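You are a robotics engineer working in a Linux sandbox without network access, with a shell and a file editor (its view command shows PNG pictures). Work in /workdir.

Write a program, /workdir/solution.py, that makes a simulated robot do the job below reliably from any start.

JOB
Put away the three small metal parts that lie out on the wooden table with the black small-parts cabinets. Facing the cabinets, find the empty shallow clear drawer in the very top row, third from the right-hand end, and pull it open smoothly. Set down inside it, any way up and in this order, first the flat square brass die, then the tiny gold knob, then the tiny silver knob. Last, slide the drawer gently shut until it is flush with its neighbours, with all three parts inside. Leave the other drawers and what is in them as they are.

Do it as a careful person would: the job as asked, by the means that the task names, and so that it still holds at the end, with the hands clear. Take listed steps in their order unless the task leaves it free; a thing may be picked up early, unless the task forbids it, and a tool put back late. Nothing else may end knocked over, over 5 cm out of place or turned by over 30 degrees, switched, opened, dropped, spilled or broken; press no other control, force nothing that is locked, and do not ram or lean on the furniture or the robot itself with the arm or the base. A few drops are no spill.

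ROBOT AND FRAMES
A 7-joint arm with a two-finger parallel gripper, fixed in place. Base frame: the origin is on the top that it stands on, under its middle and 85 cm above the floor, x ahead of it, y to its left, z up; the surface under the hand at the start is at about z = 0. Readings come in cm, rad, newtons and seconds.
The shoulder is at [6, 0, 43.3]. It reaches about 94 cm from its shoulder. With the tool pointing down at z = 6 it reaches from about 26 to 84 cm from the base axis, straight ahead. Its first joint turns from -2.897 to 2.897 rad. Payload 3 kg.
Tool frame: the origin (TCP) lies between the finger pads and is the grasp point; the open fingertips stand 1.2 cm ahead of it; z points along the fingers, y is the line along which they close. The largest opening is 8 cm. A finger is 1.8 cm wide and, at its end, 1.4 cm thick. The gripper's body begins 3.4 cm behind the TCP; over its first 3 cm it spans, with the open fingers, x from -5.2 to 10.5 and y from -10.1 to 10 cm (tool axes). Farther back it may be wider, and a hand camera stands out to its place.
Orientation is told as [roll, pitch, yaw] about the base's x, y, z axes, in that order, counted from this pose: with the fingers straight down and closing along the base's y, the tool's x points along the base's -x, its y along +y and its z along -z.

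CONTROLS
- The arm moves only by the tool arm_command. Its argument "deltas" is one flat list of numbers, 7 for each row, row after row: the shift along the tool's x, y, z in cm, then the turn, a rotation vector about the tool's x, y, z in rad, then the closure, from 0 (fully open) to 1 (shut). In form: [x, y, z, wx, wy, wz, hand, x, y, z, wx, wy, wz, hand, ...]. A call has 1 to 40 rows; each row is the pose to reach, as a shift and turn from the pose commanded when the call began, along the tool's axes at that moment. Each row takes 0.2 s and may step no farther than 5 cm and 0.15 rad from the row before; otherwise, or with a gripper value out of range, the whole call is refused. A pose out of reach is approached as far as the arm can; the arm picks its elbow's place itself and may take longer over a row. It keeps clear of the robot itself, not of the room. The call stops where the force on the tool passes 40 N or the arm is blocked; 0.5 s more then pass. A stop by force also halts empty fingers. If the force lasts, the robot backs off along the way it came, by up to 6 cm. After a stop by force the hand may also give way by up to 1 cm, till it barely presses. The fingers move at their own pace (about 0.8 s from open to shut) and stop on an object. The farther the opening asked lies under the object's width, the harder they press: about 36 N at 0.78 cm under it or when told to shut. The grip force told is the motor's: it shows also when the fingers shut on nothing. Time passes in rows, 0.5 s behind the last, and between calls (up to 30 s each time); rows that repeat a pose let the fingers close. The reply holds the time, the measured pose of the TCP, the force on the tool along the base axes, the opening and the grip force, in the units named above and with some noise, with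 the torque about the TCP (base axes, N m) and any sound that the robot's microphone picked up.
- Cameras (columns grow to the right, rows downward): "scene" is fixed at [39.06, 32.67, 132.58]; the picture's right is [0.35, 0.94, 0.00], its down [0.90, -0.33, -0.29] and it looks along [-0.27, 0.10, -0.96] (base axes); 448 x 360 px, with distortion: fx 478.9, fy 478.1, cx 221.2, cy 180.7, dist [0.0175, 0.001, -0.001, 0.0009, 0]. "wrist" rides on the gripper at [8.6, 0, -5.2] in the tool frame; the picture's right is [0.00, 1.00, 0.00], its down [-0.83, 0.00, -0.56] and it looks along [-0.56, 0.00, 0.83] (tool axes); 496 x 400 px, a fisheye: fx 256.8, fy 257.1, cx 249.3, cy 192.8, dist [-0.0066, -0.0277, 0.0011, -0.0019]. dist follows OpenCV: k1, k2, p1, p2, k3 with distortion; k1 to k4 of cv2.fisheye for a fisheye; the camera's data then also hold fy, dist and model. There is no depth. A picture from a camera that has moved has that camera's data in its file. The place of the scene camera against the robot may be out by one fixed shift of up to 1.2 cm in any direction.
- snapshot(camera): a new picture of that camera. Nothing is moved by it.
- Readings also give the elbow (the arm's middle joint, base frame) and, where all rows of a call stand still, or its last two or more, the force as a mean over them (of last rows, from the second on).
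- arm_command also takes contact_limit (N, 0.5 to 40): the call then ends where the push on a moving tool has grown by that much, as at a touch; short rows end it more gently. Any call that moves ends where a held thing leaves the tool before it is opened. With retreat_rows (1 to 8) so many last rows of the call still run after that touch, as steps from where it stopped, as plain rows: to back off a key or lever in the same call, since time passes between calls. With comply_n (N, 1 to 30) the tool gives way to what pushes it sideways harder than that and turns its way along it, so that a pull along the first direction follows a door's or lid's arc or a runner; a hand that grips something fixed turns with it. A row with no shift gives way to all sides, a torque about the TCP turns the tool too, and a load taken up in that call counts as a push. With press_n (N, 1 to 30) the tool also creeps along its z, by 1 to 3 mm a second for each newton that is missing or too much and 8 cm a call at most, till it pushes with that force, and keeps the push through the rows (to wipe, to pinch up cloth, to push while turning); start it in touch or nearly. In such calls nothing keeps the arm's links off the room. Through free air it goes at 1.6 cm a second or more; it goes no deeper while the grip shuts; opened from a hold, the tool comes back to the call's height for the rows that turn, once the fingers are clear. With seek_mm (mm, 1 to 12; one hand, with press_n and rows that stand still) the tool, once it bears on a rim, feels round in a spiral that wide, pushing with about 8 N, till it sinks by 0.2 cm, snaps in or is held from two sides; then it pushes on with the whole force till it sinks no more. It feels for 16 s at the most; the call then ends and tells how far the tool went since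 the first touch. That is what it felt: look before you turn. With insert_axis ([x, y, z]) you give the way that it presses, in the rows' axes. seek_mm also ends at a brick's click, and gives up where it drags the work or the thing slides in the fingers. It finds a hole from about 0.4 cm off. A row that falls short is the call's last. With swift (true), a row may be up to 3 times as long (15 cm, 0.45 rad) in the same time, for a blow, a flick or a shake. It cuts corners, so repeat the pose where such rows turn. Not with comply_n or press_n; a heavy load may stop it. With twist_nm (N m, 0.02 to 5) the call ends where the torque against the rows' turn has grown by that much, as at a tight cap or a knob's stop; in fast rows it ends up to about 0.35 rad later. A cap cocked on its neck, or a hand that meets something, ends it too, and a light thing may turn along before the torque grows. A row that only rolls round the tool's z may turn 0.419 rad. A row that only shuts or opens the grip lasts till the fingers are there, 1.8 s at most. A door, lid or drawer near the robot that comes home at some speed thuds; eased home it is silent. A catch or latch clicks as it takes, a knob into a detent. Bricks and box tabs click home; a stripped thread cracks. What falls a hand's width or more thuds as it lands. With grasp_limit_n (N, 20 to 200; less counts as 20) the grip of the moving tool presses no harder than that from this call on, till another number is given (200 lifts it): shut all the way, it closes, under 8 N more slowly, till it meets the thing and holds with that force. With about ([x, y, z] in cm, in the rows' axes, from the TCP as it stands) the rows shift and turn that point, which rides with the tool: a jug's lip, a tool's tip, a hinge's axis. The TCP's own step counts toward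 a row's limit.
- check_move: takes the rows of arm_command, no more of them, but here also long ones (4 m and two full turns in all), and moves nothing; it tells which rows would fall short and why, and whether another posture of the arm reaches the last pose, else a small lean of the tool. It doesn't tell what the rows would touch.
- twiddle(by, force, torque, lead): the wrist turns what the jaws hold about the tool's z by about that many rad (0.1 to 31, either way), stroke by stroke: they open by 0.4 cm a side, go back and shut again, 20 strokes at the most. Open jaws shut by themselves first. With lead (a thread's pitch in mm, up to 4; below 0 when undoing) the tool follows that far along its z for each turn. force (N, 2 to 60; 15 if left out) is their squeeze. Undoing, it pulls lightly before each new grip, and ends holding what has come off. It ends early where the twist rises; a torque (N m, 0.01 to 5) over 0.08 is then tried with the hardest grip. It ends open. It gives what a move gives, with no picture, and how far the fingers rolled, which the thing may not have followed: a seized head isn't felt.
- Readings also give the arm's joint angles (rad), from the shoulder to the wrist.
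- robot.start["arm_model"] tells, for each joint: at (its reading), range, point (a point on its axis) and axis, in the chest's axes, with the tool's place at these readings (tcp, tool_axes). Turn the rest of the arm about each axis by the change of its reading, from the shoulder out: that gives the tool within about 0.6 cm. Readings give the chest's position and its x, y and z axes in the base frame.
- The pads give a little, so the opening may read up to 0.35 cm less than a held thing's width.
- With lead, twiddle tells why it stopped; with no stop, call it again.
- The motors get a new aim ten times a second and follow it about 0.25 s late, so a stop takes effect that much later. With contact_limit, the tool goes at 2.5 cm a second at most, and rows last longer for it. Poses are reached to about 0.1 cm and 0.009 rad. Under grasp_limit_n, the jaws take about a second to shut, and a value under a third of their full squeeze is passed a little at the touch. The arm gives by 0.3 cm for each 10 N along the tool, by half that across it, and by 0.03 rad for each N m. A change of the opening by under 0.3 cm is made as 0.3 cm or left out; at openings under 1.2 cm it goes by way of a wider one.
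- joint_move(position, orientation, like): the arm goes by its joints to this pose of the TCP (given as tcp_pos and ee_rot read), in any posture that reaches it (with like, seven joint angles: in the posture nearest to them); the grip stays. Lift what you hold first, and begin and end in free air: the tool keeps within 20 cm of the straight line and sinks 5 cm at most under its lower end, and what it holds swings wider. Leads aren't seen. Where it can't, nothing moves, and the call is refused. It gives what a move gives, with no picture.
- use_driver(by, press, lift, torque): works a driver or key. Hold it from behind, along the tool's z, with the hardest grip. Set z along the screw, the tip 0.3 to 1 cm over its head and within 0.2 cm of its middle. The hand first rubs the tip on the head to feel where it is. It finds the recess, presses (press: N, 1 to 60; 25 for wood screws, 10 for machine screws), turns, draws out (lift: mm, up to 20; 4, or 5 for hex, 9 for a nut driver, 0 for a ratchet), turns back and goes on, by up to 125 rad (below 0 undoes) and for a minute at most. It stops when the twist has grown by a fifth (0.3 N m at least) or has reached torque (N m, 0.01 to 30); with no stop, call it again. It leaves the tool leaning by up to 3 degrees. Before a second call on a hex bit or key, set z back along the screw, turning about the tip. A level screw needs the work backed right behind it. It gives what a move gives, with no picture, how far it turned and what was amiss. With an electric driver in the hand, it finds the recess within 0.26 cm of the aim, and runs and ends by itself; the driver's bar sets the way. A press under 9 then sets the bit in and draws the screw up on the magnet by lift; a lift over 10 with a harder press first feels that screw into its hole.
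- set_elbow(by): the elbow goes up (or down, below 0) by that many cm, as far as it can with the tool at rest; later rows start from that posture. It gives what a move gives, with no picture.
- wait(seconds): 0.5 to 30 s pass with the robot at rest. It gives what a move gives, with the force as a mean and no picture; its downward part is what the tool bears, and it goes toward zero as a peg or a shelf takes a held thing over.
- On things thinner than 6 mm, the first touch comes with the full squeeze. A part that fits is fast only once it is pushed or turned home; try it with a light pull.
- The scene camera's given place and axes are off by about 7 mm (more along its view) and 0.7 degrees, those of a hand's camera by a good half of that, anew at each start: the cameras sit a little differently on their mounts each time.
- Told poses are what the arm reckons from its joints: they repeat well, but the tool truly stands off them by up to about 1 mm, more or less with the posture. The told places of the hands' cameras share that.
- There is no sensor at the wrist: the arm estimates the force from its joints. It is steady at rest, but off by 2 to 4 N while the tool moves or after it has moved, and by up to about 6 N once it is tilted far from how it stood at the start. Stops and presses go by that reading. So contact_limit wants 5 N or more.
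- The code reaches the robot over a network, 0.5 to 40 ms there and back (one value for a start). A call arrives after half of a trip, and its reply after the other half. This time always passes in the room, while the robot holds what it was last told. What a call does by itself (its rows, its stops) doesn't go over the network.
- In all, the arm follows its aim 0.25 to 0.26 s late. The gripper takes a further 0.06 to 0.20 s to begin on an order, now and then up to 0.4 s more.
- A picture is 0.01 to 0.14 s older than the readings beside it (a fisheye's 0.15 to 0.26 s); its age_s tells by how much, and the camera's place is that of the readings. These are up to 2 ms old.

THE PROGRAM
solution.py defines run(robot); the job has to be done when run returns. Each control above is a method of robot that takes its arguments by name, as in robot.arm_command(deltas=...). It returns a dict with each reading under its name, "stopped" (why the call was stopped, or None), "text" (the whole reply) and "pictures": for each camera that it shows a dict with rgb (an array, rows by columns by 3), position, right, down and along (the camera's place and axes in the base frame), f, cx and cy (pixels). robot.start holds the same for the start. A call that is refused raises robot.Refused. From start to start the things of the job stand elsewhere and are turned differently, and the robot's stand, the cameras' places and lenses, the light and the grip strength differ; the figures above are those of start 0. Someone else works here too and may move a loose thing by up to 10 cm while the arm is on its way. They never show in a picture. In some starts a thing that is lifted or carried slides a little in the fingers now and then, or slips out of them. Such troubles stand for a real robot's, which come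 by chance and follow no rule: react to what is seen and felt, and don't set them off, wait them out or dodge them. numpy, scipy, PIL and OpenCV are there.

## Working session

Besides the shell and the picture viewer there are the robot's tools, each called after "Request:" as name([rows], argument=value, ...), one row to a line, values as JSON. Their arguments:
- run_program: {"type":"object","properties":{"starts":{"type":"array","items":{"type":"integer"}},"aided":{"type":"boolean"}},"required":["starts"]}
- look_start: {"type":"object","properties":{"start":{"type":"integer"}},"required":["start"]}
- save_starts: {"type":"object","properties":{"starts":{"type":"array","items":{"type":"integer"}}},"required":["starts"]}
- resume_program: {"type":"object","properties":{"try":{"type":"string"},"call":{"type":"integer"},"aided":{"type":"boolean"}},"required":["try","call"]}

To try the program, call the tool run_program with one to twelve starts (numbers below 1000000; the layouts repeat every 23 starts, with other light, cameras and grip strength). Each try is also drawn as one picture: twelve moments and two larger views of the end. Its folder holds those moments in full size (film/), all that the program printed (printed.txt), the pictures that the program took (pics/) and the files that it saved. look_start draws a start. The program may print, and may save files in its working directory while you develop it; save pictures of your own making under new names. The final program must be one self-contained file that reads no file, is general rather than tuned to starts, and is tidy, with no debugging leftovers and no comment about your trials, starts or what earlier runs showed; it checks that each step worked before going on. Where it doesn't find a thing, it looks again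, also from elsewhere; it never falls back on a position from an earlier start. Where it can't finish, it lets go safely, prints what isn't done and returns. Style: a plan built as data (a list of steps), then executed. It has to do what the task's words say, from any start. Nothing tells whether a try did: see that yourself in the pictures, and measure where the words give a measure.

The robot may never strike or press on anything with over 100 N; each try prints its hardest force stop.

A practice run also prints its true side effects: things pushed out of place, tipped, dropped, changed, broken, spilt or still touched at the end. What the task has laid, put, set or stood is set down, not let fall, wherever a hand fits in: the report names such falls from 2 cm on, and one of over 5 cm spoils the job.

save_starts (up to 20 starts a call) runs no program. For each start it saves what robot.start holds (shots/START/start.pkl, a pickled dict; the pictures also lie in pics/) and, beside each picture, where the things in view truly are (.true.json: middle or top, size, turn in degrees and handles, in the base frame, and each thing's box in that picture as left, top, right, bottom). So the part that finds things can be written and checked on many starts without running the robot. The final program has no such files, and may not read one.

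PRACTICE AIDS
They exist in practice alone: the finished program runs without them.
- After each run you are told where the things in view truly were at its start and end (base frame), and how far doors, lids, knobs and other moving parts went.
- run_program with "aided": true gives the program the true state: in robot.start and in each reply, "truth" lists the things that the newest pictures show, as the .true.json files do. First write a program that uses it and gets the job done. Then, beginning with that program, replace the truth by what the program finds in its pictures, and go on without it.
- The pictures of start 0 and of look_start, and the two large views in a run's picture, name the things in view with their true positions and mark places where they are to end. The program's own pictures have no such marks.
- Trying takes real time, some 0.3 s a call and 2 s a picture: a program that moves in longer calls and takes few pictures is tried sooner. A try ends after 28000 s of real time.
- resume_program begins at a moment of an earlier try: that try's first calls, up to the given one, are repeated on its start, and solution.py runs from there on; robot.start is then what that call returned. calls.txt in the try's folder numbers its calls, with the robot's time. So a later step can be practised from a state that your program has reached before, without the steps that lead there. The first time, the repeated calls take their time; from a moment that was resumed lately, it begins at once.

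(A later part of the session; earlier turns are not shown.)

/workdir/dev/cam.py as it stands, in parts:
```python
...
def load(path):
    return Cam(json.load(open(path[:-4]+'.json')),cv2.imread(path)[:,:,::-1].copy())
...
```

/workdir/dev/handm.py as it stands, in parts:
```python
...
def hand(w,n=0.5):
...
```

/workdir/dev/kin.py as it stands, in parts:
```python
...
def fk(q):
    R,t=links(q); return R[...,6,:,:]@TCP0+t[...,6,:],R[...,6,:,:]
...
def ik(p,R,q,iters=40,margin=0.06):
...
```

```bash
cd /workdir && cat > /tmp/drift.py <<'E'
import sys,re,ast,glob; sys.path.insert(0,'dev')
from kin import *
np.set_printoptions(precision=3,suppress=True,linewidth=200)
for f in sorted(glob.glob('runs/0*/printed.txt')):
    prev=None; print(f)
    for l in open(f):
        if not (l.startswith('go ') or l.startswith('jm ')): continue
        m=[x for x in re.findall(r'\[[^\]]*\]',l) if x.count(',')==6]
        if not m: continue
        q=np.array(ast.literal_eval(m[0]))
        if prev is not None and l.startswith('go '):
            p0,R0=fk(prev);p1,R1=fk(q); w=Rot.from_matrix(R0.T@R1).as_rotvec(); x=prev[None]
            if np.linalg.norm(p1-p0)>1.5:
                for t in np.linspace(0,1,30)[1:]:
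                    x,ok=ik(p0+(p1-p0)*t,R0@Rot.from_rotvec(w*t).as_matrix(),x,margin=0.0)
                print(' %5.1f %4.2f'%(np.linalg.norm(p1-p0),np.linalg.norm(w)),q,'diff',q-x[0])
        prev=q
E
python3 /tmp/drift.py | head -120
```

```text
runs/004_start3/printed.txt
  15.5 0.79 [-0.044 -0.572 -0.072  2.698  1.489  1.635  1.016] diff [ 0.01  -0.    -0.008  0.    -0.002 -0.005  0.   ]
   9.0 0.01 [ 0.08  -0.555  0.101  2.683  1.703  1.461  1.011] diff [ 0.009  0.001 -0.008 -0.    -0.002 -0.005 -0.001]
   6.1 0.00 [ 0.098 -0.44   0.119  2.73   1.745  1.454  0.845] diff [ 0.006  0.    -0.006 -0.    -0.001 -0.002 -0.   ]
  12.0 0.00 [-0.096 -0.447 -0.093  2.735  1.422  1.681  0.848] diff [-0.019  0.001  0.017 -0.     0.003  0.007 -0.001]
  22.9 3.14 [ 0.14  -0.403  0.007  2.873  0.003  0.674 -1.428] diff [ 0.005  0.    -0.005 -0.    -0.003 -0.     0.002]
  19.0 1.57 [-0.005  0.265  0.051  2.96   0.169 -0.091 -3.264] diff [-0.004  0.001  0.022 -0.002  0.065  0.    -0.048]
  11.6 0.00 [-0.222  0.646 -0.049  2.971 -0.063 -0.478 -3.346] diff [ 0.039  0.001 -0.048 -0.    -0.062 -0.001  0.056]
runs/005_start3/printed.txt
  18.0 0.53 [-0.194 -0.25  -0.293  2.644  1.168  1.84   0.698] diff [ 0.011 -0.001 -0.011  0.    -0.001 -0.002  0.001]
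  16.1 0.01 [-0.021 -0.079 -0.115  2.37   1.473  1.669  0.843] diff [ 0. -0. -0.  0. -0. -0.  0.]
  20.0 0.09 [-0.126 -0.813 -0.112  2.957  1.321  1.651  0.988] diff [-0.012  0.001  0.01  -0.     0.003  0.008 -0.002]
  19.2 0.26 [-0.002  0.178 -0.127  2.569  1.532  1.805  0.396] diff [ 0.008  0.    -0.008 -0.     0.001  0.001 -0.   ]
  18.3 0.08 [ 0.059 -0.407 -0.068  2.766  1.731  1.74   0.794] diff [ 0.001 -0.    -0.001 -0.    -0.    -0.    -0.   ]
   5.6 0.26 [ 0.089 -0.435  0.066  2.749  1.695  1.48   0.822] diff [ 0.004  0.    -0.004 -0.    -0.001 -0.002 -0.   ]
   7.0 0.26 [ 0.073 -0.614  0.148  2.616  1.485  1.325  1.178] diff [ 0.009  0.001 -0.007  0.    -0.002 -0.004  0.   ]
   4.4 0.00 [ 0.098 -0.578  0.25   2.583  1.581  1.246  1.18 ] diff [-0.018 -0.002  0.014  0.     0.004  0.009  0.   ]
   2.0 0.00 [ 0.082 -0.599  0.206  2.602  1.539  1.288  1.178] diff [ 0.002  0.    -0.001  0.    -0.    -0.001  0.   ]
   2.0 0.00 [ 0.065 -0.614  0.164  2.618  1.499  1.326  1.175] diff [ 0.002  0.    -0.002  0.    -0.001 -0.001  0.   ]
   2.1 0.00 [ 0.045 -0.627  0.12   2.628  1.456  1.365  1.171] diff [ 0.002  0.    -0.002  0.    -0.001 -0.001  0.   ]
   2.0 0.00 [ 0.026 -0.635  0.077  2.635  1.41   1.405  1.166] diff [ 0.002  0.    -0.002  0.    -0.001 -0.001  0.   ]
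   1.9 0.00 [ 0.007 -0.639  0.035  2.637  1.367  1.443  1.159] diff [ 0.002  0.    -0.002  0.    -0.001 -0.001  0.   ]
   2.0 0.00 [-0.016 -0.639 -0.007  2.637  1.321  1.484  1.152] diff [-0.  0.  0. -0.  0.  0. -0.]
   3.0 0.00 [-0.045 -0.628 -0.07   2.625  1.255  1.539  1.136] diff [ 0.002 -0.    -0.002  0.    -0.001 -0.001  0.   ]
  10.1 0.53 [-0.105 -0.672  0.101  2.244  0.848  1.583  1.553] diff [ 0.007  0.    -0.005  0.    -0.003 -0.003  0.002]
  14.4 1.53 [0.195 0.642 0.215 0.513 0.295 2.594 0.661] diff [ 0.003  0.001 -0.007 -0.003  0.004  0.002 -0.001]
  14.6 0.90 [-0.016  0.878  0.305  0.922  0.721  2.806  0.927] diff [-0.037  0.005  0.07   0.009 -0.022 -0.018  0.031]
runs/007_start2/printed.txt
  32.5 1.57 [ 1.178 -1.105 -1.018  2.616 -0.876  1.421 -0.838] diff [ 0.008 -0.011 -0.004 -0.001 -0.008  0.009  0.007]
  24.1 1.58 [ 1.391 -1.204 -1.794  2.747 -1.625  1.154 -2.183] diff [ 0.001  0.003 -0.    -0.     0.001 -0.002  0.   ]
  11.3 0.25 [ 1.47  -1.218 -2.07   2.745 -1.658  1.192 -2.18 ] diff [ 0.  0. -0. -0.  0. -0.  0.]
  12.5 0.26 [ 1.836 -1.342 -2.077  2.77  -1.714  1.283 -2.   ] diff [-0.001 -0.002  0.     0.    -0.001  0.002 -0.   ]
  26.0 0.79 [ 1.108 -0.927 -2.159  2.738 -1.517  0.89  -2.211] diff [ 0.108  0.146 -0.056  0.001  0.072 -0.157 -0.003]
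  15.2 0.34 [ 0.829 -0.876 -2.187  2.585 -1.351  0.853 -2.402] diff [-0.003 -0.003  0.002 -0.    -0.002  0.003  0.001]
  12.3 0.53 [ 0.674 -0.967 -2.414  2.473 -1.424  0.721 -2.192] diff [-0.008 -0.006  0.006 -0.    -0.005  0.007  0.001]
runs/007_start20/printed.txt
  32.4 1.57 [ 1.311 -1.309 -1.063  2.594 -1.004  1.595 -0.737] diff [ 0.001 -0.001 -0.    -0.    -0.001  0.001  0.001]
  24.1 1.57 [ 1.335 -1.435 -1.789  2.751 -1.719  1.363 -2.199] diff [ 0.001  0.005 -0.    -0.     0.002 -0.004  0.001]
  11.3 0.26 [ 1.361 -1.417 -2.047  2.747 -1.737  1.398 -2.203] diff [-0.002 -0.003  0.     0.    -0.001  0.003 -0.   ]
  12.7 0.26 [ 1.798 -1.414 -2.073  2.77  -1.738  1.353 -2.014] diff [ 0.071  0.125  0.001 -0.005  0.055 -0.129  0.022]
  26.1 0.79 [ 1.117 -0.92  -2.162  2.737 -1.504  0.883 -2.217] diff [ 0.161  0.227 -0.079  0.001  0.11  -0.242 -0.003]
  15.3 0.35 [ 0.834 -0.871 -2.192  2.585 -1.342  0.846 -2.403] diff [-0.004 -0.004  0.003 -0.    -0.003  0.005  0.001]
  12.3 0.52 [ 0.695 -0.953 -2.429  2.473 -1.408  0.702 -2.196] diff [ 0.005  0.004 -0.004  0.     0.003 -0.005 -0.001]
runs/008_start3/printed.txt
  12.4 0.00 [-0.061 -1.035  0.223  2.192  1.724  1.445  1.972] diff [ 0.068  0.014 -0.013 -0.002 -0.036 -0.053 -0.008]
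  11.3 1.28 [ 0.78  -0.588 -0.272  1.986  1.707  2.281  1.911] diff [ 0.029 -0.004 -0.016 -0.001 -0.013 -0.014 -0.002]
  15.3 1.29 [ 0.192 -0.901 -0.084  2.199  1.471  1.45   1.843] diff [-0.001  0.     0.    -0.     0.001  0.001 -0.   ]
  31.7 2.10 [ 0.449 -0.377 -0.321  1.684 -0.12   1.819  0.113] diff [-0.014  0.002  0.01   0.     0.004 -0.001 -0.004]
  32.6 1.57 [ 0.691 -0.689 -0.658  2.676 -0.456  1.091 -1.201] diff [-0.003  0.002  0.003  0.     0.003 -0.001 -0.002]
  24.0 1.57 [ 1.951 -0.29  -2.194  2.81  -0.998  0.281 -2.429] diff [-0.069 -0.029  0.056 -0.009 -0.063  0.028  0.044]
  14.1 0.26 [ 2.091 -0.681 -2.517  2.752 -1.459  0.501 -2.131] diff [-0.119 -0.049  0.091 -0.004 -0.052  0.079  0.018]
  15.3 0.26 [ 2.402 -0.951 -2.403  2.73  -1.682  0.695 -1.758] diff [-0.056 -0.039  0.033  0.002 -0.019  0.054 -0.007]
   4.5 0.08 [ 2.25  -0.813 -2.265  2.82  -1.408  0.719 -2.002] diff [-0.004 -0.003  0.002 -0.    -0.002  0.004  0.001]
   8.3 0.24 [ 1.995 -0.675 -2.37   2.887 -1.478  0.6   -2.044] diff [-0.001 -0.     0.    -0.    -0.     0.001 -0.   ]
  29.2 0.82 [ 1.262 -0.925 -2.562  2.485 -1.375  0.681 -2.36 ] diff [-0.249 -0.106  0.19  -0.018 -0.168  0.188  0.072]
  15.0 0.00 [ 0.824 -0.452 -1.983  2.765 -0.838  0.75  -2.704] diff [ 0.007  0.008 -0.005  0.001  0.009 -0.006 -0.006]
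  44.5 0.86 [ 2.29  -0.417 -2.103  2.606 -0.878  0.473 -2.175] diff [ 0.104  0.098 -0.09   0.018  0.135 -0.082 -0.087]
   2.0 0.00 [ 2.379 -0.471 -2.215  2.581 -0.986  0.452 -2.096] diff [-0.005 -0.003  0.004 -0.001 -0.005  0.003  0.003]
   5.0 0.00 [ 2.454 -0.667 -2.339  2.494 -1.288  0.483 -1.894] diff [-0.096 -0.057  0.087 -0.009 -0.074  0.069  0.036]
   9.6 0.00 [ 2.419 -1.073 -2.384  2.313 -1.705  0.654 -1.702] diff [-0.21  -0.139  0.176  0.006 -0.105  0.197 -0.022]
  14.6 0.00 [ 2.115 -0.749 -1.979  2.546 -1.283  0.71  -1.934] diff [-0.004 -0.007  0.004 -0.001 -0.005  0.006  0.002]
   5.1 0.00 [ 2.267 -0.974 -2.103  2.325 -1.002  0.976 -2.182] diff [-0.003 -0.005  0.003 -0.001 -0.005  0.004  0.003]
   9.4 0.00 [ 2.414 -1.148 -2.313  2.194 -1.168  0.88  -2.135] diff [-0.004 -0.004  0.003 -0.    -0.004  0.004  0.002]
  14.5 0.00 [ 2.168 -0.904 -1.958  2.367 -0.909  1.044 -2.21 ] diff [-0.001 -0.001  0.001 -0.    -0.001  0.001  0.001]
   5.1 0.00 [ 2.334 -1.075 -2.112  2.149 -0.789  1.229 -2.313] diff [ 0.006  0.009 -0.006  0.001  0.008 -0.006 -0.005]
   9.4 0.00 [ 2.452 -1.237 -2.283  2.03  -0.909  1.133 -2.311] diff [-0.002 -0.003  0.002 -0.    -0.003  0.002  0.002]
  14.5 0.00 [ 2.255 -1.005 -1.998  2.192 -0.724  1.292 -2.313] diff [-0.003 -0.005  0.003 -0.001 -0.004  0.003  0.003]
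   5.0 0.00 [ 2.487 -1.26  -2.175  1.799 -0.548  1.663 -2.41 ] diff [-0.008 -0.011  0.01  -0.001 -0.011  0.006  0.008]
   5.0 0.00 [ 2.539 -1.34  -2.241  1.733 -0.597  1.618 -2.438] diff [ 0.001  0.002 -0.002  0.     0.002 -0.001 -0.001]
  10.0 0.00 [ 2.436 -1.18  -2.101  1.857 -0.494  1.705 -2.386] diff [-0.002 -0.003  0.002 -0.    -0.002  0.001  0.002]
   5.0 0.00 [ 2.515 -0.803 -2.3    2.243 -0.571  0.976  0.681] diff [ 0.006  0.005 -0.005  0.001  0.007 -0.003 -0.005]
   9.4 0.00 [ 2.51  -1.129 -2.356  2.101 -0.885  0.974  0.826] diff [-0.143 -0.117  0.126 -0.021 -0.182  0.109  0.106]
  14.5 0.00 [ 2.281 -0.871 -2.042  2.262 -0.681  1.145  0.789] diff [-0.005 -0.008  0.005 -0.001 -0.008  0.005  0.006]
   5.0 0.00 [ 2.442 -1.075 -2.19   2.023 -0.606  1.356  0.721] diff [-0.002 -0.003  0.002 -0.    -0.003  0.002  0.002]
   9.4 0.00 [ 2.543 -1.255 -2.327  1.899 -0.717  1.272  0.714] diff [-0.009 -0.009  0.009 -0.001 -0.012  0.007  0.007]
  14.5 0.00 [ 2.365 -1.009 -2.082  2.066 -0.564  1.426  0.74 ] diff [-0.006 -0.01   0.007 -0.001 -0.009  0.005  0.007]
   5.0 0.00 [ 2.534 -1.201 -2.231  1.805 -0.489  1.634  0.682] diff [ 0.007  0.009 -0.008  0.001  0.009 -0.005 -0.007]
   8.7 0.00 [ 2.618 -1.367 -2.33   1.669 -0.578  1.571  0.646] diff [-0.007 -0.008  0.008 -0.001 -0.01   0.005  0.006]
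  13.8 0.00 [ 2.466 -1.133 -2.14   1.861 -0.456  1.686  0.717] diff [-0.008 -0.011  0.01  -0.001 -0.01   0.005  0.008]
   5.0 0.00 [ 2.627 -1.34  -2.276  1.573 -0.38   1.899  0.677] diff [ 0.007  0.009 -0.01   0.001  0.009 -0.004 -0.008]
   7.1 0.01 [ 2.697 -1.48  -2.337  1.433 -0.452  1.868  0.628] diff [-0.006 -0.007  0.009 -0.001 -0.009  0.004  0.006]
  12.1 0.00 [ 2.571 -1.26  -2.21   1.646 -0.339  1.932  0.719] diff [-0.    -0.     0.001 -0.    -0.     0.     0.   ]
   5.1 0.00 [ 2.707 -1.485 -2.302  1.349 -0.295  2.142  0.7  ] diff [-0.005 -0.005  0.007 -0.001 -0.005  0.002  0.005]
   5.9 0.01 [ 2.777 -1.616 -2.334  1.182 -0.368  2.149  0.641] diff [-0.009 -0.01   0.015 -0.001 -0.013  0.004  0.01 ]
  10.9 0.00 [ 2.642 -1.398 -2.243  1.456 -0.25   2.152  0.761] diff [ 0.002  0.002 -0.002  0.     0.002 -0.001 -0.002]
   5.0 0.00 [ 2.512 -0.764 -2.19   2.405 -1.337  0.977  1.407] diff [-0.003 -0.003  0.003 -0.    -0.003  0.004  0.001]
   8.0 0.01 [ 2.553 -1.037 -2.292  2.29  -1.581  1.045  1.511] diff [-0.087 -0.077  0.078 -0.001 -0.06   0.093  0.002]
  13.0 0.00 [ 2.311 -0.757 -1.957  2.456 -1.283  1.094  1.354] diff [ 0.001  0.002 -0.001  0.     0.002 -0.002 -0.001]
   1.9 0.01 [ 2.532 -0.766 -2.072  2.375 -1.283  1.302  1.442] diff [-0. -0.  0. -0. -0.  0.  0.]
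   7.8 0.01 [ 2.625 -0.995 -2.21   2.274 -1.478  1.323  1.541] diff [-0.045 -0.049  0.044 -0.001 -0.036  0.053  0.005]
   5.1 0.00 [ 2.541 -0.892 -2.091  2.339 -1.384  1.347  1.492] diff [-0.002 -0.003  0.003 -0.    -0.002  0.003  0.001]
   2.6 0.00 [ 2.601 -0.956 -2.173  2.297 -1.438  1.367  1.525] diff [-0.002 -0.002  0.002 -0.    -0.001  0.002  0.   ]
   3.5 0.00 [ 2.552 -0.888 -2.091  2.332 -1.372  1.389  1.494] diff [-0.001 -0.002  0.002 -0.    -0.001  0.002  0.   ]
runs/009_start3/printed.txt
  14.3 0.39 [-0.054 -1.045  0.169  2.103  1.684  1.477  1.691] diff [ 0.092  0.015 -0.012 -0.002 -0.052 -0.07  -0.008]
   5.9 1.21 [ 0.201 -1.063  0.138  2.445  2.21   1.316 -2.398] diff [ 0.005  0.001 -0.002 -0.    -0.002 -0.003 -0.002]
runs/010_start6/printed.txt
   7.0 0.00 [0.106 0.796 0.239 2.716 0.223 0.555 0.113] diff [-0.  0.  0.  0. -0. -0.  0.]
   2.5 0.00 [0.103 0.82  0.264 2.765 0.243 0.482 0.11 ] diff [ 0. -0. -0. -0.  0.  0. -0.]
  10.5 0.00 [0.108 0.764 0.183 2.553 0.171 0.75  0.12 ] diff [ 0.  0. -0. -0.  0.  0. -0.]
   6.1 0.00 [0.079 0.564 0.188 2.608 0.169 0.897 0.12 ] diff [ 0. -0. -0. -0.  0.  0. -0.]
   5.7 0.00 [0.038 0.545 0.079 2.651 0.079 0.883 0.047] diff [ 0. -0. -0. -0.  0.  0. -0.]
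   9.0 0.01 [-0.094  0.77  -0.188  2.691 -0.188  0.611 -0.087] diff [-0.     0.     0.    -0.    -0.001  0.     0.   ]
runs/011_start3/printed.txt
   9.1 0.26 [ 0.044 -0.616  0.173  2.615  1.491  1.34   1.182] diff [ 0.01   0.001 -0.008  0.    -0.003 -0.005  0.   ]
   3.3 0.00 [ 0.075 -0.572  0.23   2.62   1.56   1.274  1.138] diff [ 0.003  0.    -0.003  0.    -0.001 -0.002  0.   ]
   1.8 0.00 [ 0.094 -0.552  0.264  2.601  1.597  1.237  1.138] diff [ 0.002  0.    -0.002 -0.    -0.    -0.001 -0.   ]
   1.9 0.00 [ 0.08  -0.576  0.225  2.62   1.56   1.272  1.14 ] diff [ 0.003  0.    -0.002  0.    -0.001 -0.001  0.   ]
   2.2 0.00 [ 0.072 -0.606  0.197  2.602  1.52   1.302  1.189] diff [ 0.003  0.    -0.002  0.    -0.001 -0.002  0.   ]
   2.7 0.00 [ 0.103 -0.576  0.246  2.581  1.573  1.244  1.185] diff [ 0.003  0.    -0.003 -0.    -0.001 -0.002 -0.   ]
  11.5 0.00 [-0.005 -0.639  0.002  2.634  1.326  1.471  1.159] diff [ 0.011 -0.    -0.008  0.    -0.003 -0.006  0.001]
   3.0 0.00 [-0.045 -0.628 -0.082  2.623  1.241  1.546  1.14 ] diff [ 0.002 -0.    -0.002  0.    -0.001 -0.001  0.   ]
  10.0 0.00 [-0.037 -0.681 -0.091  2.445  1.234  1.613  1.36 ] diff [ 0.006 -0.    -0.004  0.    -0.002 -0.003  0.001]
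  10.1 1.95 [ 0.222 -0.407  0.309  1.88   0.12   1.646  0.52 ] diff [ 0.007  0.001 -0.005  0.    -0.002 -0.     0.002]
  10.5 0.00 [ 0.262 -0.234  0.463  1.787  0.103  1.557  0.717] diff [-0.001 -0.     0.001 -0.     0.     0.    -0.   ]
   1.8 0.00 [ 0.264 -0.243  0.463  1.84   0.108  1.515  0.714] diff [ 0.  0. -0.  0. -0. -0.  0.]
   1.7 0.00 [ 0.262 -0.232  0.463  1.787  0.103  1.557  0.719] diff [ 0.  0. -0. -0. -0.  0.  0.]
  10.5 0.00 [ 0.222 -0.41   0.307  1.881  0.126  1.644  0.52 ] diff [ 0.001  0.    -0.001 -0.    -0.    -0.     0.   ]
   8.1 0.00 [ 0.234 -0.447  0.326  2.119  0.143  1.445  0.518] diff [-0. -0.  0.  0.  0. -0. -0.]
   3.1 0.00 [ 0.215 -0.365  0.325  2.065  0.113  1.417  0.506] diff [ 0.001  0.    -0.001 -0.    -0.    -0.     0.   ]
```

```bash
mkdir -p /workdir/src && cd /workdir && cat > src/a_head.py <<'E'
"""Put the brass die, the gold knob and the silver knob away in the empty top drawer.

Lengths are in cm. The cabinet frame has its origin on the table under the middle of the
drawer's front, X to the right of someone facing the cabinets, Y into them and Z up.
"""
import itertools

import cv2
import numpy as np
from scipy import ndimage
from scipy.optimize import least_squares, minimize
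from scipy.spatial.transform import Rotation


class Trouble(Exception):
    """A step that could not be done."""


# ---------------------------------------------------------------- geometry

UP = np.array([0.0, 0.0, 1.0])
TOOL_DOWN = np.diag([-1.0, 1.0, -1.0])


def unit(v):
    v = np.asarray(v, float)
    return v / np.linalg.norm(v, axis=-1, keepdims=True)


def turn(rotvec):
    return Rotation.from_rotvec(rotvec).as_matrix()


def rotvec_of(matrices):
    flat = Rotation.from_matrix(matrices.reshape(-1, 3, 3)).as_rotvec()
    return flat.reshape(matrices.shape[:-1])


def tool_axes(heading, tilt, roll=0.0):
    """Tool axes for fingers that lean by `tilt` from straight down toward `heading` (degrees).

    The hand camera is on the side of `heading`. `roll` lifts one end of the hand's body.
    """
    h, t, r = np.radians([heading, tilt, roll])
    return turn([0, 0, h + np.pi]) @ turn([r, 0, 0]) @ turn([0, t, 0]) @ TOOL_DOWN


def box_distance(points, low, high):
    d = np.maximum(low - points, points - high)
    return np.linalg.norm(np.maximum(d, 0), axis=-1) + np.minimum(d.max(-1), 0)


def box_entry(origin, rays, low, high):
    """Distance along each ray to the box (inf for a miss) and the axis of the face it meets."""
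    with np.errstate(divide="ignore", invalid="ignore"):
        a, b = (low - origin) / rays, (high - origin) / rays
    near = np.minimum(a, b)
    enter, leave = near.max(-1), np.maximum(a, b).min(-1)
    return np.where((enter < leave) & (enter > 0), enter, np.inf), near.argmax(-1)


class Frame:
    """An upright frame: its origin on the table and its turn about the vertical."""

    def __init__(self, x, y, yaw):
        self.pose = np.array([x, y, yaw], float)
        self.origin = np.array([x, y, 0.0])
        self.axes = turn([0, 0, yaw])
        self.heading = np.degrees(yaw)

    def to_base(self, points):
        return np.asarray(points, float) @ self.axes.T + self.origin

    def to_local(self, points):
        return (np.asarray(points, float) - self.origin) @ self.axes


# ---------------------------------------------------------------- the furniture (cabinet frame)

CABINET_TOP = 60.05
CABINETS = np.array([[[-15.0, 0, 0], [25.0, 15.5, CABINET_TOP]],
                     [[-60.0, 0, 0], [-20.0, 15.5, CABINET_TOP]]])
TABLE = np.array([[-68.0, -43.0, -5.0], [32.0, 17.0, 0.0]])
SURROUNDINGS = np.array([[[-200, 16.0, -90], [200, 60, 250]],      # wall
                         [[34.0, -32, -90], [90, 20, 20]],         # machine beside the table
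                         [[-200, -200, -90], [-76, 20, 250]]])     # shelving
UPRIGHT_BARS = (-4.85, 4.85, 14.55)
LEVEL_BARS = (52.4, 45.05, 37.8, 30.0, 22.2, 14.85, 7.5)
COLUMNS = (-9.7, 0.0, 9.7, 19.4)
ROWS = (56.2, 48.9, 41.6, 34.3, 26.2, 18.9, 11.6, 4.3)
TAB_HEIGHT, TAB_WIDTH, TAB_LENGTH = 56.5, 5.57, 1.6
DRAWER_FLOOR, DRAWER_RIM, DRAWER_HALF_WIDTH = 53.2, 59.2, 4.15
DRAWER_TRAVEL = 12.2
E
cat > src/b_arm.py <<'E'


# ---------------------------------------------------------------- the arm (base frame)

JOINT_AXES = np.array([[0, 0, 1.0], [0, 1, 0]] * 4)[:7]
JOINT_POINTS = np.array([[6, 0, 43.3], [6, 0, 43.3], [6, 0, 74.9], [14.25, 0, 74.9],
                         [6, 0, 113.3], [6, 0, 113.3], [-2.8, 0, 113.3]])
HOME_TCP = np.array([-2.8, 0, 133.99])
JOINT_LOW = np.array([-2.862, -1.728, -2.862, 0.105, -2.862, -0.576, -3.648])
JOINT_HIGH = np.array([2.862, 1.728, 2.862, 3.037, 2.862, 3.124, 2.077])
PLATE = np.array([[-21.0, -13.5, 7.0], [14.4, 21.3, 10.0]])
POSTS = ((0.0, 0.0, 11.0, 7.0), (6.0, 0.0, 7.5, 24.0), (-16.0, 16.3, 3.5, 200.0))  # x, y, radius, top

# Link, centre (with all joints at zero) and radius of the balls that cover the arm and the hand.
BALLS = np.array([
    (0, 6, 0, 27, 6.5), (0, 6, -3, 35, 6.5), (0, 6, -7.5, 43.3, 6.3),
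    (1, 6, 0, 43.3, 6.5), (1, 6, 7.5, 43.3, 6.3), (1, 6, 3.5, 52, 6.5), (1, 6, 0, 60, 6.3),
    (2, 6, 0, 66, 6.3), (2, 10, 3, 71, 6.5), (2, 14.25, 5.8, 74.9, 6.3),
    (3, 14.25, -5.8, 74.9, 6.3), (3, 14.25, 0, 74.9, 6), (3, 10, -3, 79, 6.5), (3, 6, 0, 84, 6.3),
    (4, 6, 0, 90, 6.3), (4, 6, 3, 95, 5.5), (4, 6, 8, 100, 3.8), (4, 6, 9, 106, 4),
    (4, 6, 8.3, 113.3, 5.3), (4, 6, 4, 113.3, 5.2),
    (5, 6, -0.5, 113.3, 5.2), (5, 1.6, 0, 113.3, 5.5), (5, -2.8, 0, 109.5, 5.2), (5, -2.8, 0, 115, 5),
    (6, -2.8, 0, 119.5, 4.8)]
    + [(6, *(HOME_TCP + (x, y, z)), r) for x, y, z, r in (
        (0, -8, -6, 3.2), (0, -4, -6, 3.2), (0, 0, -6, 3.2), (0, 4, -6, 3.2), (0, 8, -6, 3.2),
        (0, -7, -11, 4), (0, 0, -9.5, 3.8), (0, 7, -9, 3.5), (-3.8, 0, -6.2, 2.7),
        (9.3, 0, -6.3, 2.4), (5.5, 0, -8.5, 2.2), (0, -4.7, -0.6, 2.1), (0, 4.7, -0.6, 2.1), (0, 0, 0, 2.5))])
BALL_LINK = BALLS[:, 0].astype(int)
BALL_RADIUS = BALLS[:, 4]
ARM_BALLS = np.arange(len(BALLS)) < 25


def link_poses(q):
    """Rotation and shift of each link, for any stack of postures."""
    q = np.asarray(q, float)
    shape = q.shape[:-1]
    rot, shift = np.broadcast_to(np.eye(3), shape + (3, 3)), np.zeros(shape + (3,))
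    rots, shifts = [], []
    for i, point in enumerate(JOINT_POINTS):
        a, b, k = (2, 0, 1) if i % 2 else (0, 1, 2)
        joint = np.zeros(shape + (3, 3))
        joint[..., a, a] = joint[..., b, b] = np.cos(q[..., i])
        joint[..., b, a] = np.sin(q[..., i])
        joint[..., a, b] = -joint[..., b, a]
        joint[..., k, k] = 1
        turned = rot @ joint
        rot, shift = turned, shift + rot @ point - turned @ point
        rots.append(rot)
        shifts.append(shift)
    return np.stack(rots, -3), np.stack(shifts, -2)


def tool_pose(q):
    rots, shifts = link_poses(q)
    return rots[..., 6, :, :] @ HOME_TCP + shifts[..., 6, :], rots[..., 6, :, :]


def ball_centres(q):
    rots, shifts = link_poses(q)
    return (rots[..., BALL_LINK, :, :] @ BALLS[:, 1:4, None])[..., 0] + shifts[..., BALL_LINK, :]


def solve_postures(position, axes, seeds, rounds=40, margin=0.03):
    """Least-change joint angles for a tool pose from each seed, and which of them reach it."""
    q = np.array(seeds, float).reshape(-1, 7)
    low, high = JOINT_LOW + margin, JOINT_HIGH - margin
    for done in range(rounds + 1):
        rots, shifts = link_poses(q)
        tcp = rots[:, 6] @ HOME_TCP + shifts[:, 6]
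        miss = np.hstack([(position - tcp) / 25, rotvec_of(axes @ rots[:, 6].transpose(0, 2, 1))])
        error = np.linalg.norm(miss, axis=1)
        if done == rounds or error.max() < 2e-4:
            break
        axis = (rots @ JOINT_AXES[..., None])[..., 0]
        point = (rots @ JOINT_POINTS[..., None])[..., 0] + shifts
        jacobian = np.concatenate([np.cross(axis, tcp[:, None] - point) / 25, axis], 2)
        free = np.ones_like(q)
        for _ in range(2):
            j = jacobian * free[..., None]
            step = (j @ np.linalg.solve(j.transpose(0, 2, 1) @ j + 2e-3 * np.eye(6), miss[..., None]))[..., 0]
            free = free * ~(((q <= low) & (step < 0)) | ((q >= high) & (step > 0)))
        step *= np.minimum(1, 0.5 / (abs(step).max(1, keepdims=True) + 1e-9))
        q = np.clip(q + step, low, high)
    return q, error < 2e-3
E
cat > src/d_cam.py <<'E'


# ---------------------------------------------------------------- cameras

class Picture:
    """A picture with the camera that took it. `mount` corrects the camera's told place and axes."""

    def __init__(self, data, mount=np.zeros(6)):
        self.data = data
        self.rgb = data["rgb"]
        told = np.array([data["right"], data["down"], data["along"]], float)
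        self.position = np.array(data["position"], float) + mount[:3] @ told
        self.axes = turn(mount[3:]) @ told
        self.focal = np.array([data["f"], data.get("fy", data["f"])])
        self.centre = np.array([data["cx"], data["cy"]])
        self.dist = np.array(data.get("dist", np.zeros(5)), float)
        self.fisheye = data.get("model") == "fisheye"

    def bend(self, angle):
        k, a = self.dist, angle * angle
        return 1 + a * (k[0] + a * (k[1] + a * (k[2] + a * k[3])))

    def project(self, points):
        p = (np.asarray(points, float) - self.position) @ self.axes.T
        if self.fisheye:
            r = np.hypot(p[..., 0], p[..., 1]) + 1e-9
            angle = np.minimum(np.arctan2(r, p[..., 2]), 1.45)
            flat = p[..., :2] * (angle * self.bend(angle) / r)[..., None]
        else:
            x, y = np.moveaxis(np.clip(p[..., :2] / np.maximum(p[..., 2:], 1e-3), -1.5, 1.5), -1, 0)
            k1, k2, p1, p2, k3 = self.dist
            r = x * x + y * y
            g = 1 + r * (k1 + r * (k2 + r * k3))
            flat = np.stack([x * g + 2 * p1 * x * y + p2 * (r + 2 * x * x),
                             y * g + p1 * (r + 2 * y * y) + 2 * p2 * x * y], -1)
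        return flat * self.focal + self.centre

    def rays(self, pixels):
        flat = (np.asarray(pixels, float) - self.centre) / self.focal
        if self.fisheye:
            r = np.linalg.norm(flat, axis=-1, keepdims=True) + 1e-9
            angle = r
            for _ in range(10):
                angle = r / self.bend(angle)
            return np.concatenate([flat * np.sin(angle) / r, np.cos(angle)], -1) @ self.axes
        flat = cv2.undistortPoints(flat.reshape(-1, 1, 2), np.eye(3), self.dist).reshape(flat.shape)
        return unit(np.concatenate([flat, np.ones(flat.shape[:-1] + (1,))], -1)) @ self.axes

    def at_height(self, pixels, z):
        rays = self.rays(pixels)
        return self.position + rays * (z - self.position[2]) / np.minimum(rays[..., 2:], -1e-3)

    def sample(self, image, points):
        """Values of an image of this picture's size where a grid of points shows in it."""
        pixels = self.project(points).astype(np.float32)
        return cv2.remap(image, pixels[..., 0], pixels[..., 1], cv2.INTER_LINEAR)

    def shows(self, pixels):
        """Whether pixels lie in the picture, clear of the fisheye's rim and of the open hand."""
        x, y = pixels[..., 0], pixels[..., 1]
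        height, width = self.rgb.shape[:2]
        inside = (x > 3) & (y > 3) & (x < width - 4) & (y < height - 4)
        if not self.fisheye:
            return inside
        side = abs(x - self.centre[0])
        y = y - self.centre[1]
        return inside & (np.hypot(side, y) < 245) & (y < 150 - side ** 2 / 1100) & ((y < 45) | (side < 65))

    def past_robot(self, rays, q):
        """Whether rays from the camera miss the arm and its stand."""
        keep = ARM_BALLS if self.fisheye else slice(None)
        offset = ball_centres(q)[keep] - self.position
        along = rays @ offset.T
        arm = (along > 0) & ((offset ** 2).sum(1) - along ** 2 < (BALL_RADIUS[keep] + 1) ** 2)
        free = ~arm.any(-1) & np.isinf(box_entry(self.position, rays, PLATE[0] - 0.5, PLATE[1] + 0.5)[0])
        for x, y, radius, top in POSTS[1:]:
            low, high = np.array([x - radius, y - radius, 7]), np.array([x + radius, y + radius, top])
            free &= np.isinf(box_entry(self.position, rays, low, high)[0])
        return free
E
cat > dev/lib.py <<'E'
import sys,glob,json,pickle,os
import numpy as np
np.set_printoptions(precision=2,suppress=True,linewidth=200)
def build(parts=None):
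    src=''.join(open(f).read() for f in sorted(glob.glob('/workdir/src/*.py')))
    return src
G={}
exec(compile(build(),'sol','exec'),G)
globals().update({k:v for k,v in G.items() if not k.startswith('__')})
STARTS=sorted(int(s) for s in os.listdir('/workdir/shots'))
def start_of(s): return pickle.load(open(f'/workdir/shots/{s}/start.pkl','rb'))
def things(s):
    T=[]
    for s2 in STARTS:
        if s2%23!=s%23: continue
        for cam in('scene','wrist'):
            for t in json.load(open(f'/workdir/shots/{s2}/pics/000_{cam}.true.json'))['things']:
                if not any(o['name']==t['name'] and o['centre']==t['centre'] for o in T): T.append(t)
    return T
def true_frame(s):
    t=[t for t in things(s) if t['name'].startswith('third top second')][0]
    n=np.array(t['axis'][:2]); n/=np.linalg.norm(n); O=np.array(t['handles'][0][:2])-0.95*n
    return Frame(O[0],O[1],np.arctan2(n[0],-n[1]))
def load_pic(path,mount=np.zeros(6)):
    d=json.load(open(path[:-4]+'.json')); d['rgb']=cv2.imread(path)[:,:,::-1].copy(); return Picture(d,mount)
def save(path,im): cv2.imwrite(path,np.ascontiguousarray(im[:,:,::-1]) if im.ndim==3 else im)
def sheet(L,cols):
    h=max(i.shape[0] for i in L);w=max(i.shape[1] for i in L)
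    L=[cv2.copyMakeBorder(i,0,h-i.shape[0],0,w-i.shape[1],0) for i in L]
    while len(L)%cols: L.append(np.zeros_like(L[0]))
    return np.vstack([np.hstack(L[i:i+cols]) for i in range(0,len(L),cols)])
E
cat > /tmp/stat.py <<'E'
import sys; sys.path.insert(0,'/workdir/dev')
from lib import *
print(tool_axes(180,0),tool_axes(180,30)[:,2],tool_axes(180,30)[:,0],tool_axes(90,75)[:,2],tool_axes(90,75)[:,0])
for s in STARTS:
    st=start_of(s); F=true_frame(s)
    for cam in('scene','wrist'):
        p=Picture(st['pictures'][cam]); h,w=p.rgb.shape[:2]
        px=np.stack(np.meshgrid(np.arange(4,w,6),np.arange(4,h,6)),-1).reshape(-1,2); px=px[p.shows(px)]
        rays=p.rays(px); ok=p.past_robot(rays,st['joint angles']); px,rays=px[ok],rays[ok]
        o=F.to_local(p.position); r=rays@F.axes
        T=[box_entry(o,r,*b) for b in (*CABINETS,TABLE)]
        t=np.array([x[0] for x in T]); k=t.argmin(0); ax=np.array([x[1] for x in T])[k,np.arange(len(k))]
        cls=np.where(np.isinf(t.min(0)),0,np.where(k==2,1,np.where(ax==1,3,2)))
        c=cv2.blur(p.rgb.astype(np.float32),(5,5))[px[:,1],px[:,0]]+4
        v=c.mean(1); ref=np.percentile(v,85); y=np.log(c[:,0]/c[:,2]); g=np.log(c[:,1]**2/c[:,0]/c[:,2])
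        out=''
        for i in range(4):
            m=cls==i
            if m.sum()>10: out+=f' |{i} v{np.percentile(v[m]/ref,[10,50,90])} y{np.percentile(y[m],[10,50,90])}'
        if s<14: print(s,cam,out)
E
python3 /tmp/stat.py
```

```text
[[-1.  0.  0.]
 [ 0.  1.  0.]
 [ 0.  0. -1.]] [-0.5   0.   -0.87] [-0.87  0.    0.5 ] [ 0.    0.97 -0.26] [0.   0.26 0.97]Traceback (most recent call last):
  File "/tmp/stat.py", line 5, in <module>
    st=start_of(s); F=true_frame(s)
                      ~~~~~~~~~~^^^
  File "/workdir/dev/lib.py", line 21, in true_frame
    t=[t for t in things(s) if t['name'].startswith('third top second')][0]
                  ~~~~~~^^^
  File "/workdir/dev/lib.py", line 18, in things
    if not any(o['name']==t['name'] and o['centre']==t['centre'] for o in T): T.append(t)
           ~~~^^^^^^^^^^^^^^^^^^^^^^^^^^^^^^^^^^^^^^^^^^^^^^^^^^^^^^^^^^^^^^
  File "/workdir/dev/lib.py", line 18, in <genexpr>
    if not any(o['name']==t['name'] and o['centre']==t['centre'] for o in T): T.append(t)
                                        ~^^^^^^^^^^
KeyError: 'centre'
```

```bash
cd /workdir && sed -i "s/o\['centre'\]==t\['centre'\]/o.get('centre')==t.get('centre')/" dev/lib.py && python3 /tmp/stat.py; python3 - <<'E'
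import sys; sys.path.insert(0,'/workdir/dev')
from lib import *
seen={}
for s in range(23):
    for t in things(s):
        if 'drawer' not in t['name'] or 'small' not in t['name']: seen.setdefault(t['name'],(s,t))
for k,v in seen.items(): print(v)
E
```

```text
[[-1.  0.  0.]
 [ 0.  1.  0.]
 [ 0.  0. -1.]] [-0.5   0.   -0.87] [-0.87  0.    0.5 ] [ 0.    0.97 -0.26] [0.   0.26 0.97]
0 scene  |0 v[0.23 0.81 1.27] y[-0.04  0.01  0.32] |1 v[0.75 0.92 1.03] y[0.26 0.37 0.45] |2 v[0.13 0.14 0.33] y[-0.02  0.06  0.14] |3 v[0.39 0.75 0.88] y[-0.1  -0.04  0.1 ]
0 wrist  |0 v[0.24 0.94 1.1 ] y[-0.79  0.11  0.27] |1 v[0.44 0.82 0.96] y[0.19 0.37 0.47] |2 v[0.04 0.12 0.16] y[0.07 0.16 0.55]
1 scene  |0 v[0.31 0.87 1.34] y[0.08 0.2  0.43] |1 v[0.72 0.86 0.99] y[0.32 0.55 0.67] |2 v[0.07 0.08 0.32] y[0.25 0.85 0.94] |3 v[0.33 0.67 0.8 ] y[0.14 0.22 0.42]
1 wrist  |0 v[0.2  0.87 1.28] y[-0.34  0.15  0.26] |1 v[0.87 0.96 1.19] y[0.29 0.52 0.59] |2 v[0.11 0.13 0.27] y[0.25 0.53 0.72] |3 v[0.41 0.8  0.93] y[0.05 0.11 0.29]
2 scene  |0 v[0.53 0.97 1.67] y[0.   0.14 0.22] |1 v[0.22 0.83 1.  ] y[0.28 0.49 1.41] |2 v[0.1  0.11 0.21] y[0.23 0.46 0.52] |3 v[0.35 0.68 0.79] y[0.06 0.13 0.32]
2 wrist  |0 v[0.33 0.89 1.1 ] y[0.09 0.13 0.19] |1 v[0.35 0.89 1.  ] y[0.26 0.42 0.66] |2 v[0.1  0.15 0.18] y[0.26 0.35 0.71]
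3 scene  |0 v[0.22 0.83 1.17] y[0.02 0.09 0.2 ] |1 v[0.81 0.92 1.04] y[0.28 0.42 0.48] |2 v[0.09 0.11 0.14] y[0.2  0.37 0.56] |3 v[0.35 0.76 0.86] y[0.01 0.09 0.26]
3 wrist  |0 v[0.44 0.87 1.06] y[0.02 0.13 0.16] |1 v[0.72 0.81 0.93] y[0.26 0.47 0.54] |3 v[0.28 0.61 0.72] y[-0.    0.04  0.11]
4 scene  |0 v[0.42 0.91 1.05] y[0.12 0.14 0.21] |1 v[0.33 0.71 0.86] y[0.33 0.61 0.99] |2 v[0.11 0.17 0.45] y[0.1  0.46 0.76] |3 v[0.29 0.51 0.62] y[0.05 0.09 0.21]
4 wrist  |0 v[0.41 0.87 1.04] y[0.09 0.17 0.37] |1 v[0.74 0.85 0.97] y[0.32 0.54 0.64] |3 v[0.33 0.57 0.69] y[0.07 0.12 0.33]
5 scene  |0 v[0.07 0.55 1.17] y[0.04 0.14 0.93] |1 v[0.33 0.91 1.11] y[0.32 0.42 0.92] |2 v[0.06 0.07 0.1 ] y[-0.02  0.12  0.31] |3 v[0.49 0.72 0.88] y[-0.05 -0.01  0.17]
5 wrist  |0 v[0.39 0.85 1.08] y[-0.09  0.06  0.09] |1 v[0.71 0.81 0.92] y[0.29 0.43 0.51] |2 v[0.1  0.12 0.16] y[0.06 0.69 1.43] |3 v[0.24 0.6  0.72] y[-0.1  -0.05  0.02]
6 scene  |0 v[0.27 0.65 1.03] y[0.19 0.25 1.46] |1 v[0.36 0.8  0.91] y[0.58 0.64 1.  ] |2 v[0.13 0.16 0.29] y[0.38 0.67 0.81] |3 v[0.25 0.52 0.67] y[0.12 0.16 0.31]
6 wrist  |0 v[0.26 0.89 1.09] y[-0.33  0.14  0.24] |1 v[0.81 0.89 1.04] y[0.27 0.44 0.51] |2 v[0.11 0.14 0.16] y[0.42 0.49 0.82] |3 v[0.43 0.74 0.84] y[0.04 0.1  0.26]
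7 scene  |0 v[0.22 0.62 1.11] y[0.13 0.18 1.57] |1 v[0.22 0.72 0.81] y[0.55 0.64 1.47] |2 v[0.09 0.13 0.18] y[0.47 0.72 0.96] |3 v[0.26 0.47 0.64] y[0.08 0.13 0.25]
7 wrist  |0 v[0.17 0.87 1.08] y[0.09 0.14 0.38] |1 v[0.53 0.92 1.02] y[0.28 0.44 0.59] |2 v[0.08 0.13 0.15] y[0.44 0.54 1.  ]
8 scene  |0 v[0.11 0.68 1.18] y[0.07 0.13 0.62] |1 v[0.62 0.93 1.08] y[0.29 0.46 0.61] |2 v[0.08 0.1  0.17] y[0.32 0.56 0.78] |3 v[0.4  0.76 0.9 ] y[0.04 0.11 0.35]
8 wrist  |0 v[0.41 0.84 1.03] y[0.01 0.1  0.3 ] |1 v[0.72 0.82 0.91] y[0.26 0.46 0.55] |3 v[0.38 0.59 0.72] y[-0.01  0.03  0.22]
9 scene  |0 v[0.41 1.05 1.15] y[-0.01  0.    0.2 ] |1 v[0.57 0.78 0.89] y[0.32 0.39 0.51] |2 v[0.08 0.12 0.14] y[0.17 0.24 0.61] |3 v[0.22 0.63 0.76] y[-0.05  0.03  0.22]
9 wrist  |0 v[0.25 0.96 1.06] y[-0.38  0.1   0.34] |1 v[0.4  0.95 1.01] y[0.21 0.31 0.39] |2 v[0.1  0.14 0.2 ] y[0.14 0.26 0.49]
10 scene  |0 v[0.29 0.83 1.04] y[0.15 0.2  1.21] |1 v[0.58 0.8  0.91] y[0.35 0.56 0.65] |2 v[0.09 0.13 0.31] y[0.31 0.54 0.83] |3 v[0.29 0.52 0.7 ] y[0.08 0.12 0.23]
10 wrist  |0 v[0.4  0.85 1.04] y[0.13 0.22 0.59] |1 v[0.72 0.82 0.9 ] y[0.45 0.55 0.63] |3 v[0.36 0.58 0.72] y[0.09 0.15 0.24]
11 scene  |0 v[0.21 0.71 1.07] y[0.08 0.12 1.73] |1 v[0.41 0.74 0.86] y[0.5  0.63 0.88] |2 v[0.1  0.15 0.22] y[0.36 0.63 0.75] |3 v[0.2  0.48 0.63] y[0.03 0.07 0.24]
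11 wrist  |0 v[0.4  0.81 1.04] y[0.08 0.17 0.49] |1 v[0.68 0.78 0.88] y[0.3  0.58 0.7 ] |3 v[0.29 0.53 0.65] y[0.06 0.12 0.78]
12 scene  |0 v[0.19 1.   1.36] y[-0.04 -0.02  0.07] |1 v[0.44 0.9  1.05] y[0.29 0.37 0.8 ] |2 v[0.06 0.08 0.11] y[-0.3  -0.16  0.01] |3 v[0.3  0.74 0.9 ] y[-0.08 -0.01  0.12]
12 wrist  |0 v[0.38 0.86 1.11] y[-0.01  0.04  0.15] |1 v[0.67 0.89 1.03] y[0.25 0.44 0.59] |2 v[0.05 0.09 0.14] y[-0.16 -0.03  0.38] |3 v[0.33 0.63 0.76] y[-0.12 -0.09 -0.06]
13 scene  |0 v[0.55 0.83 1.36] y[0.13 0.24 0.33] |1 v[0.44 0.89 1.06] y[0.42 0.61 1.06] |2 v[0.08 0.11 0.18] y[0.57 0.7  0.96] |3 v[0.35 0.74 0.88] y[0.14 0.21 0.46]
13 wrist  |0 v[0.4  0.92 1.24] y[0.03 0.05 0.31] |1 v[0.23 0.83 0.96] y[0.42 0.54 1.73] |2 v[0.07 0.11 0.14] y[0.39 0.53 0.71] |3 v[0.45 0.76 0.91] y[-0.03  0.05  0.29]
(0, {'name': 'brass die', 'centre': [31.6, 20.6, 0.6], 'size': [4.0, 4.0, 1.2], 'yaw': -157.0, 'tilt': 0, 'foot_top_z': [0.0, 1.2], 'box': [156, 297, 177, 319]})
(0, {'name': 'lid knob', 'centre': [25.6, 12.2, 1.1], 'size': [1.6, 1.5, 2.2], 'yaw': 170.0, 'tilt': 0, 'foot_top_z': [0.0, 2.2], 'box': [126, 294, 133, 300]})
```

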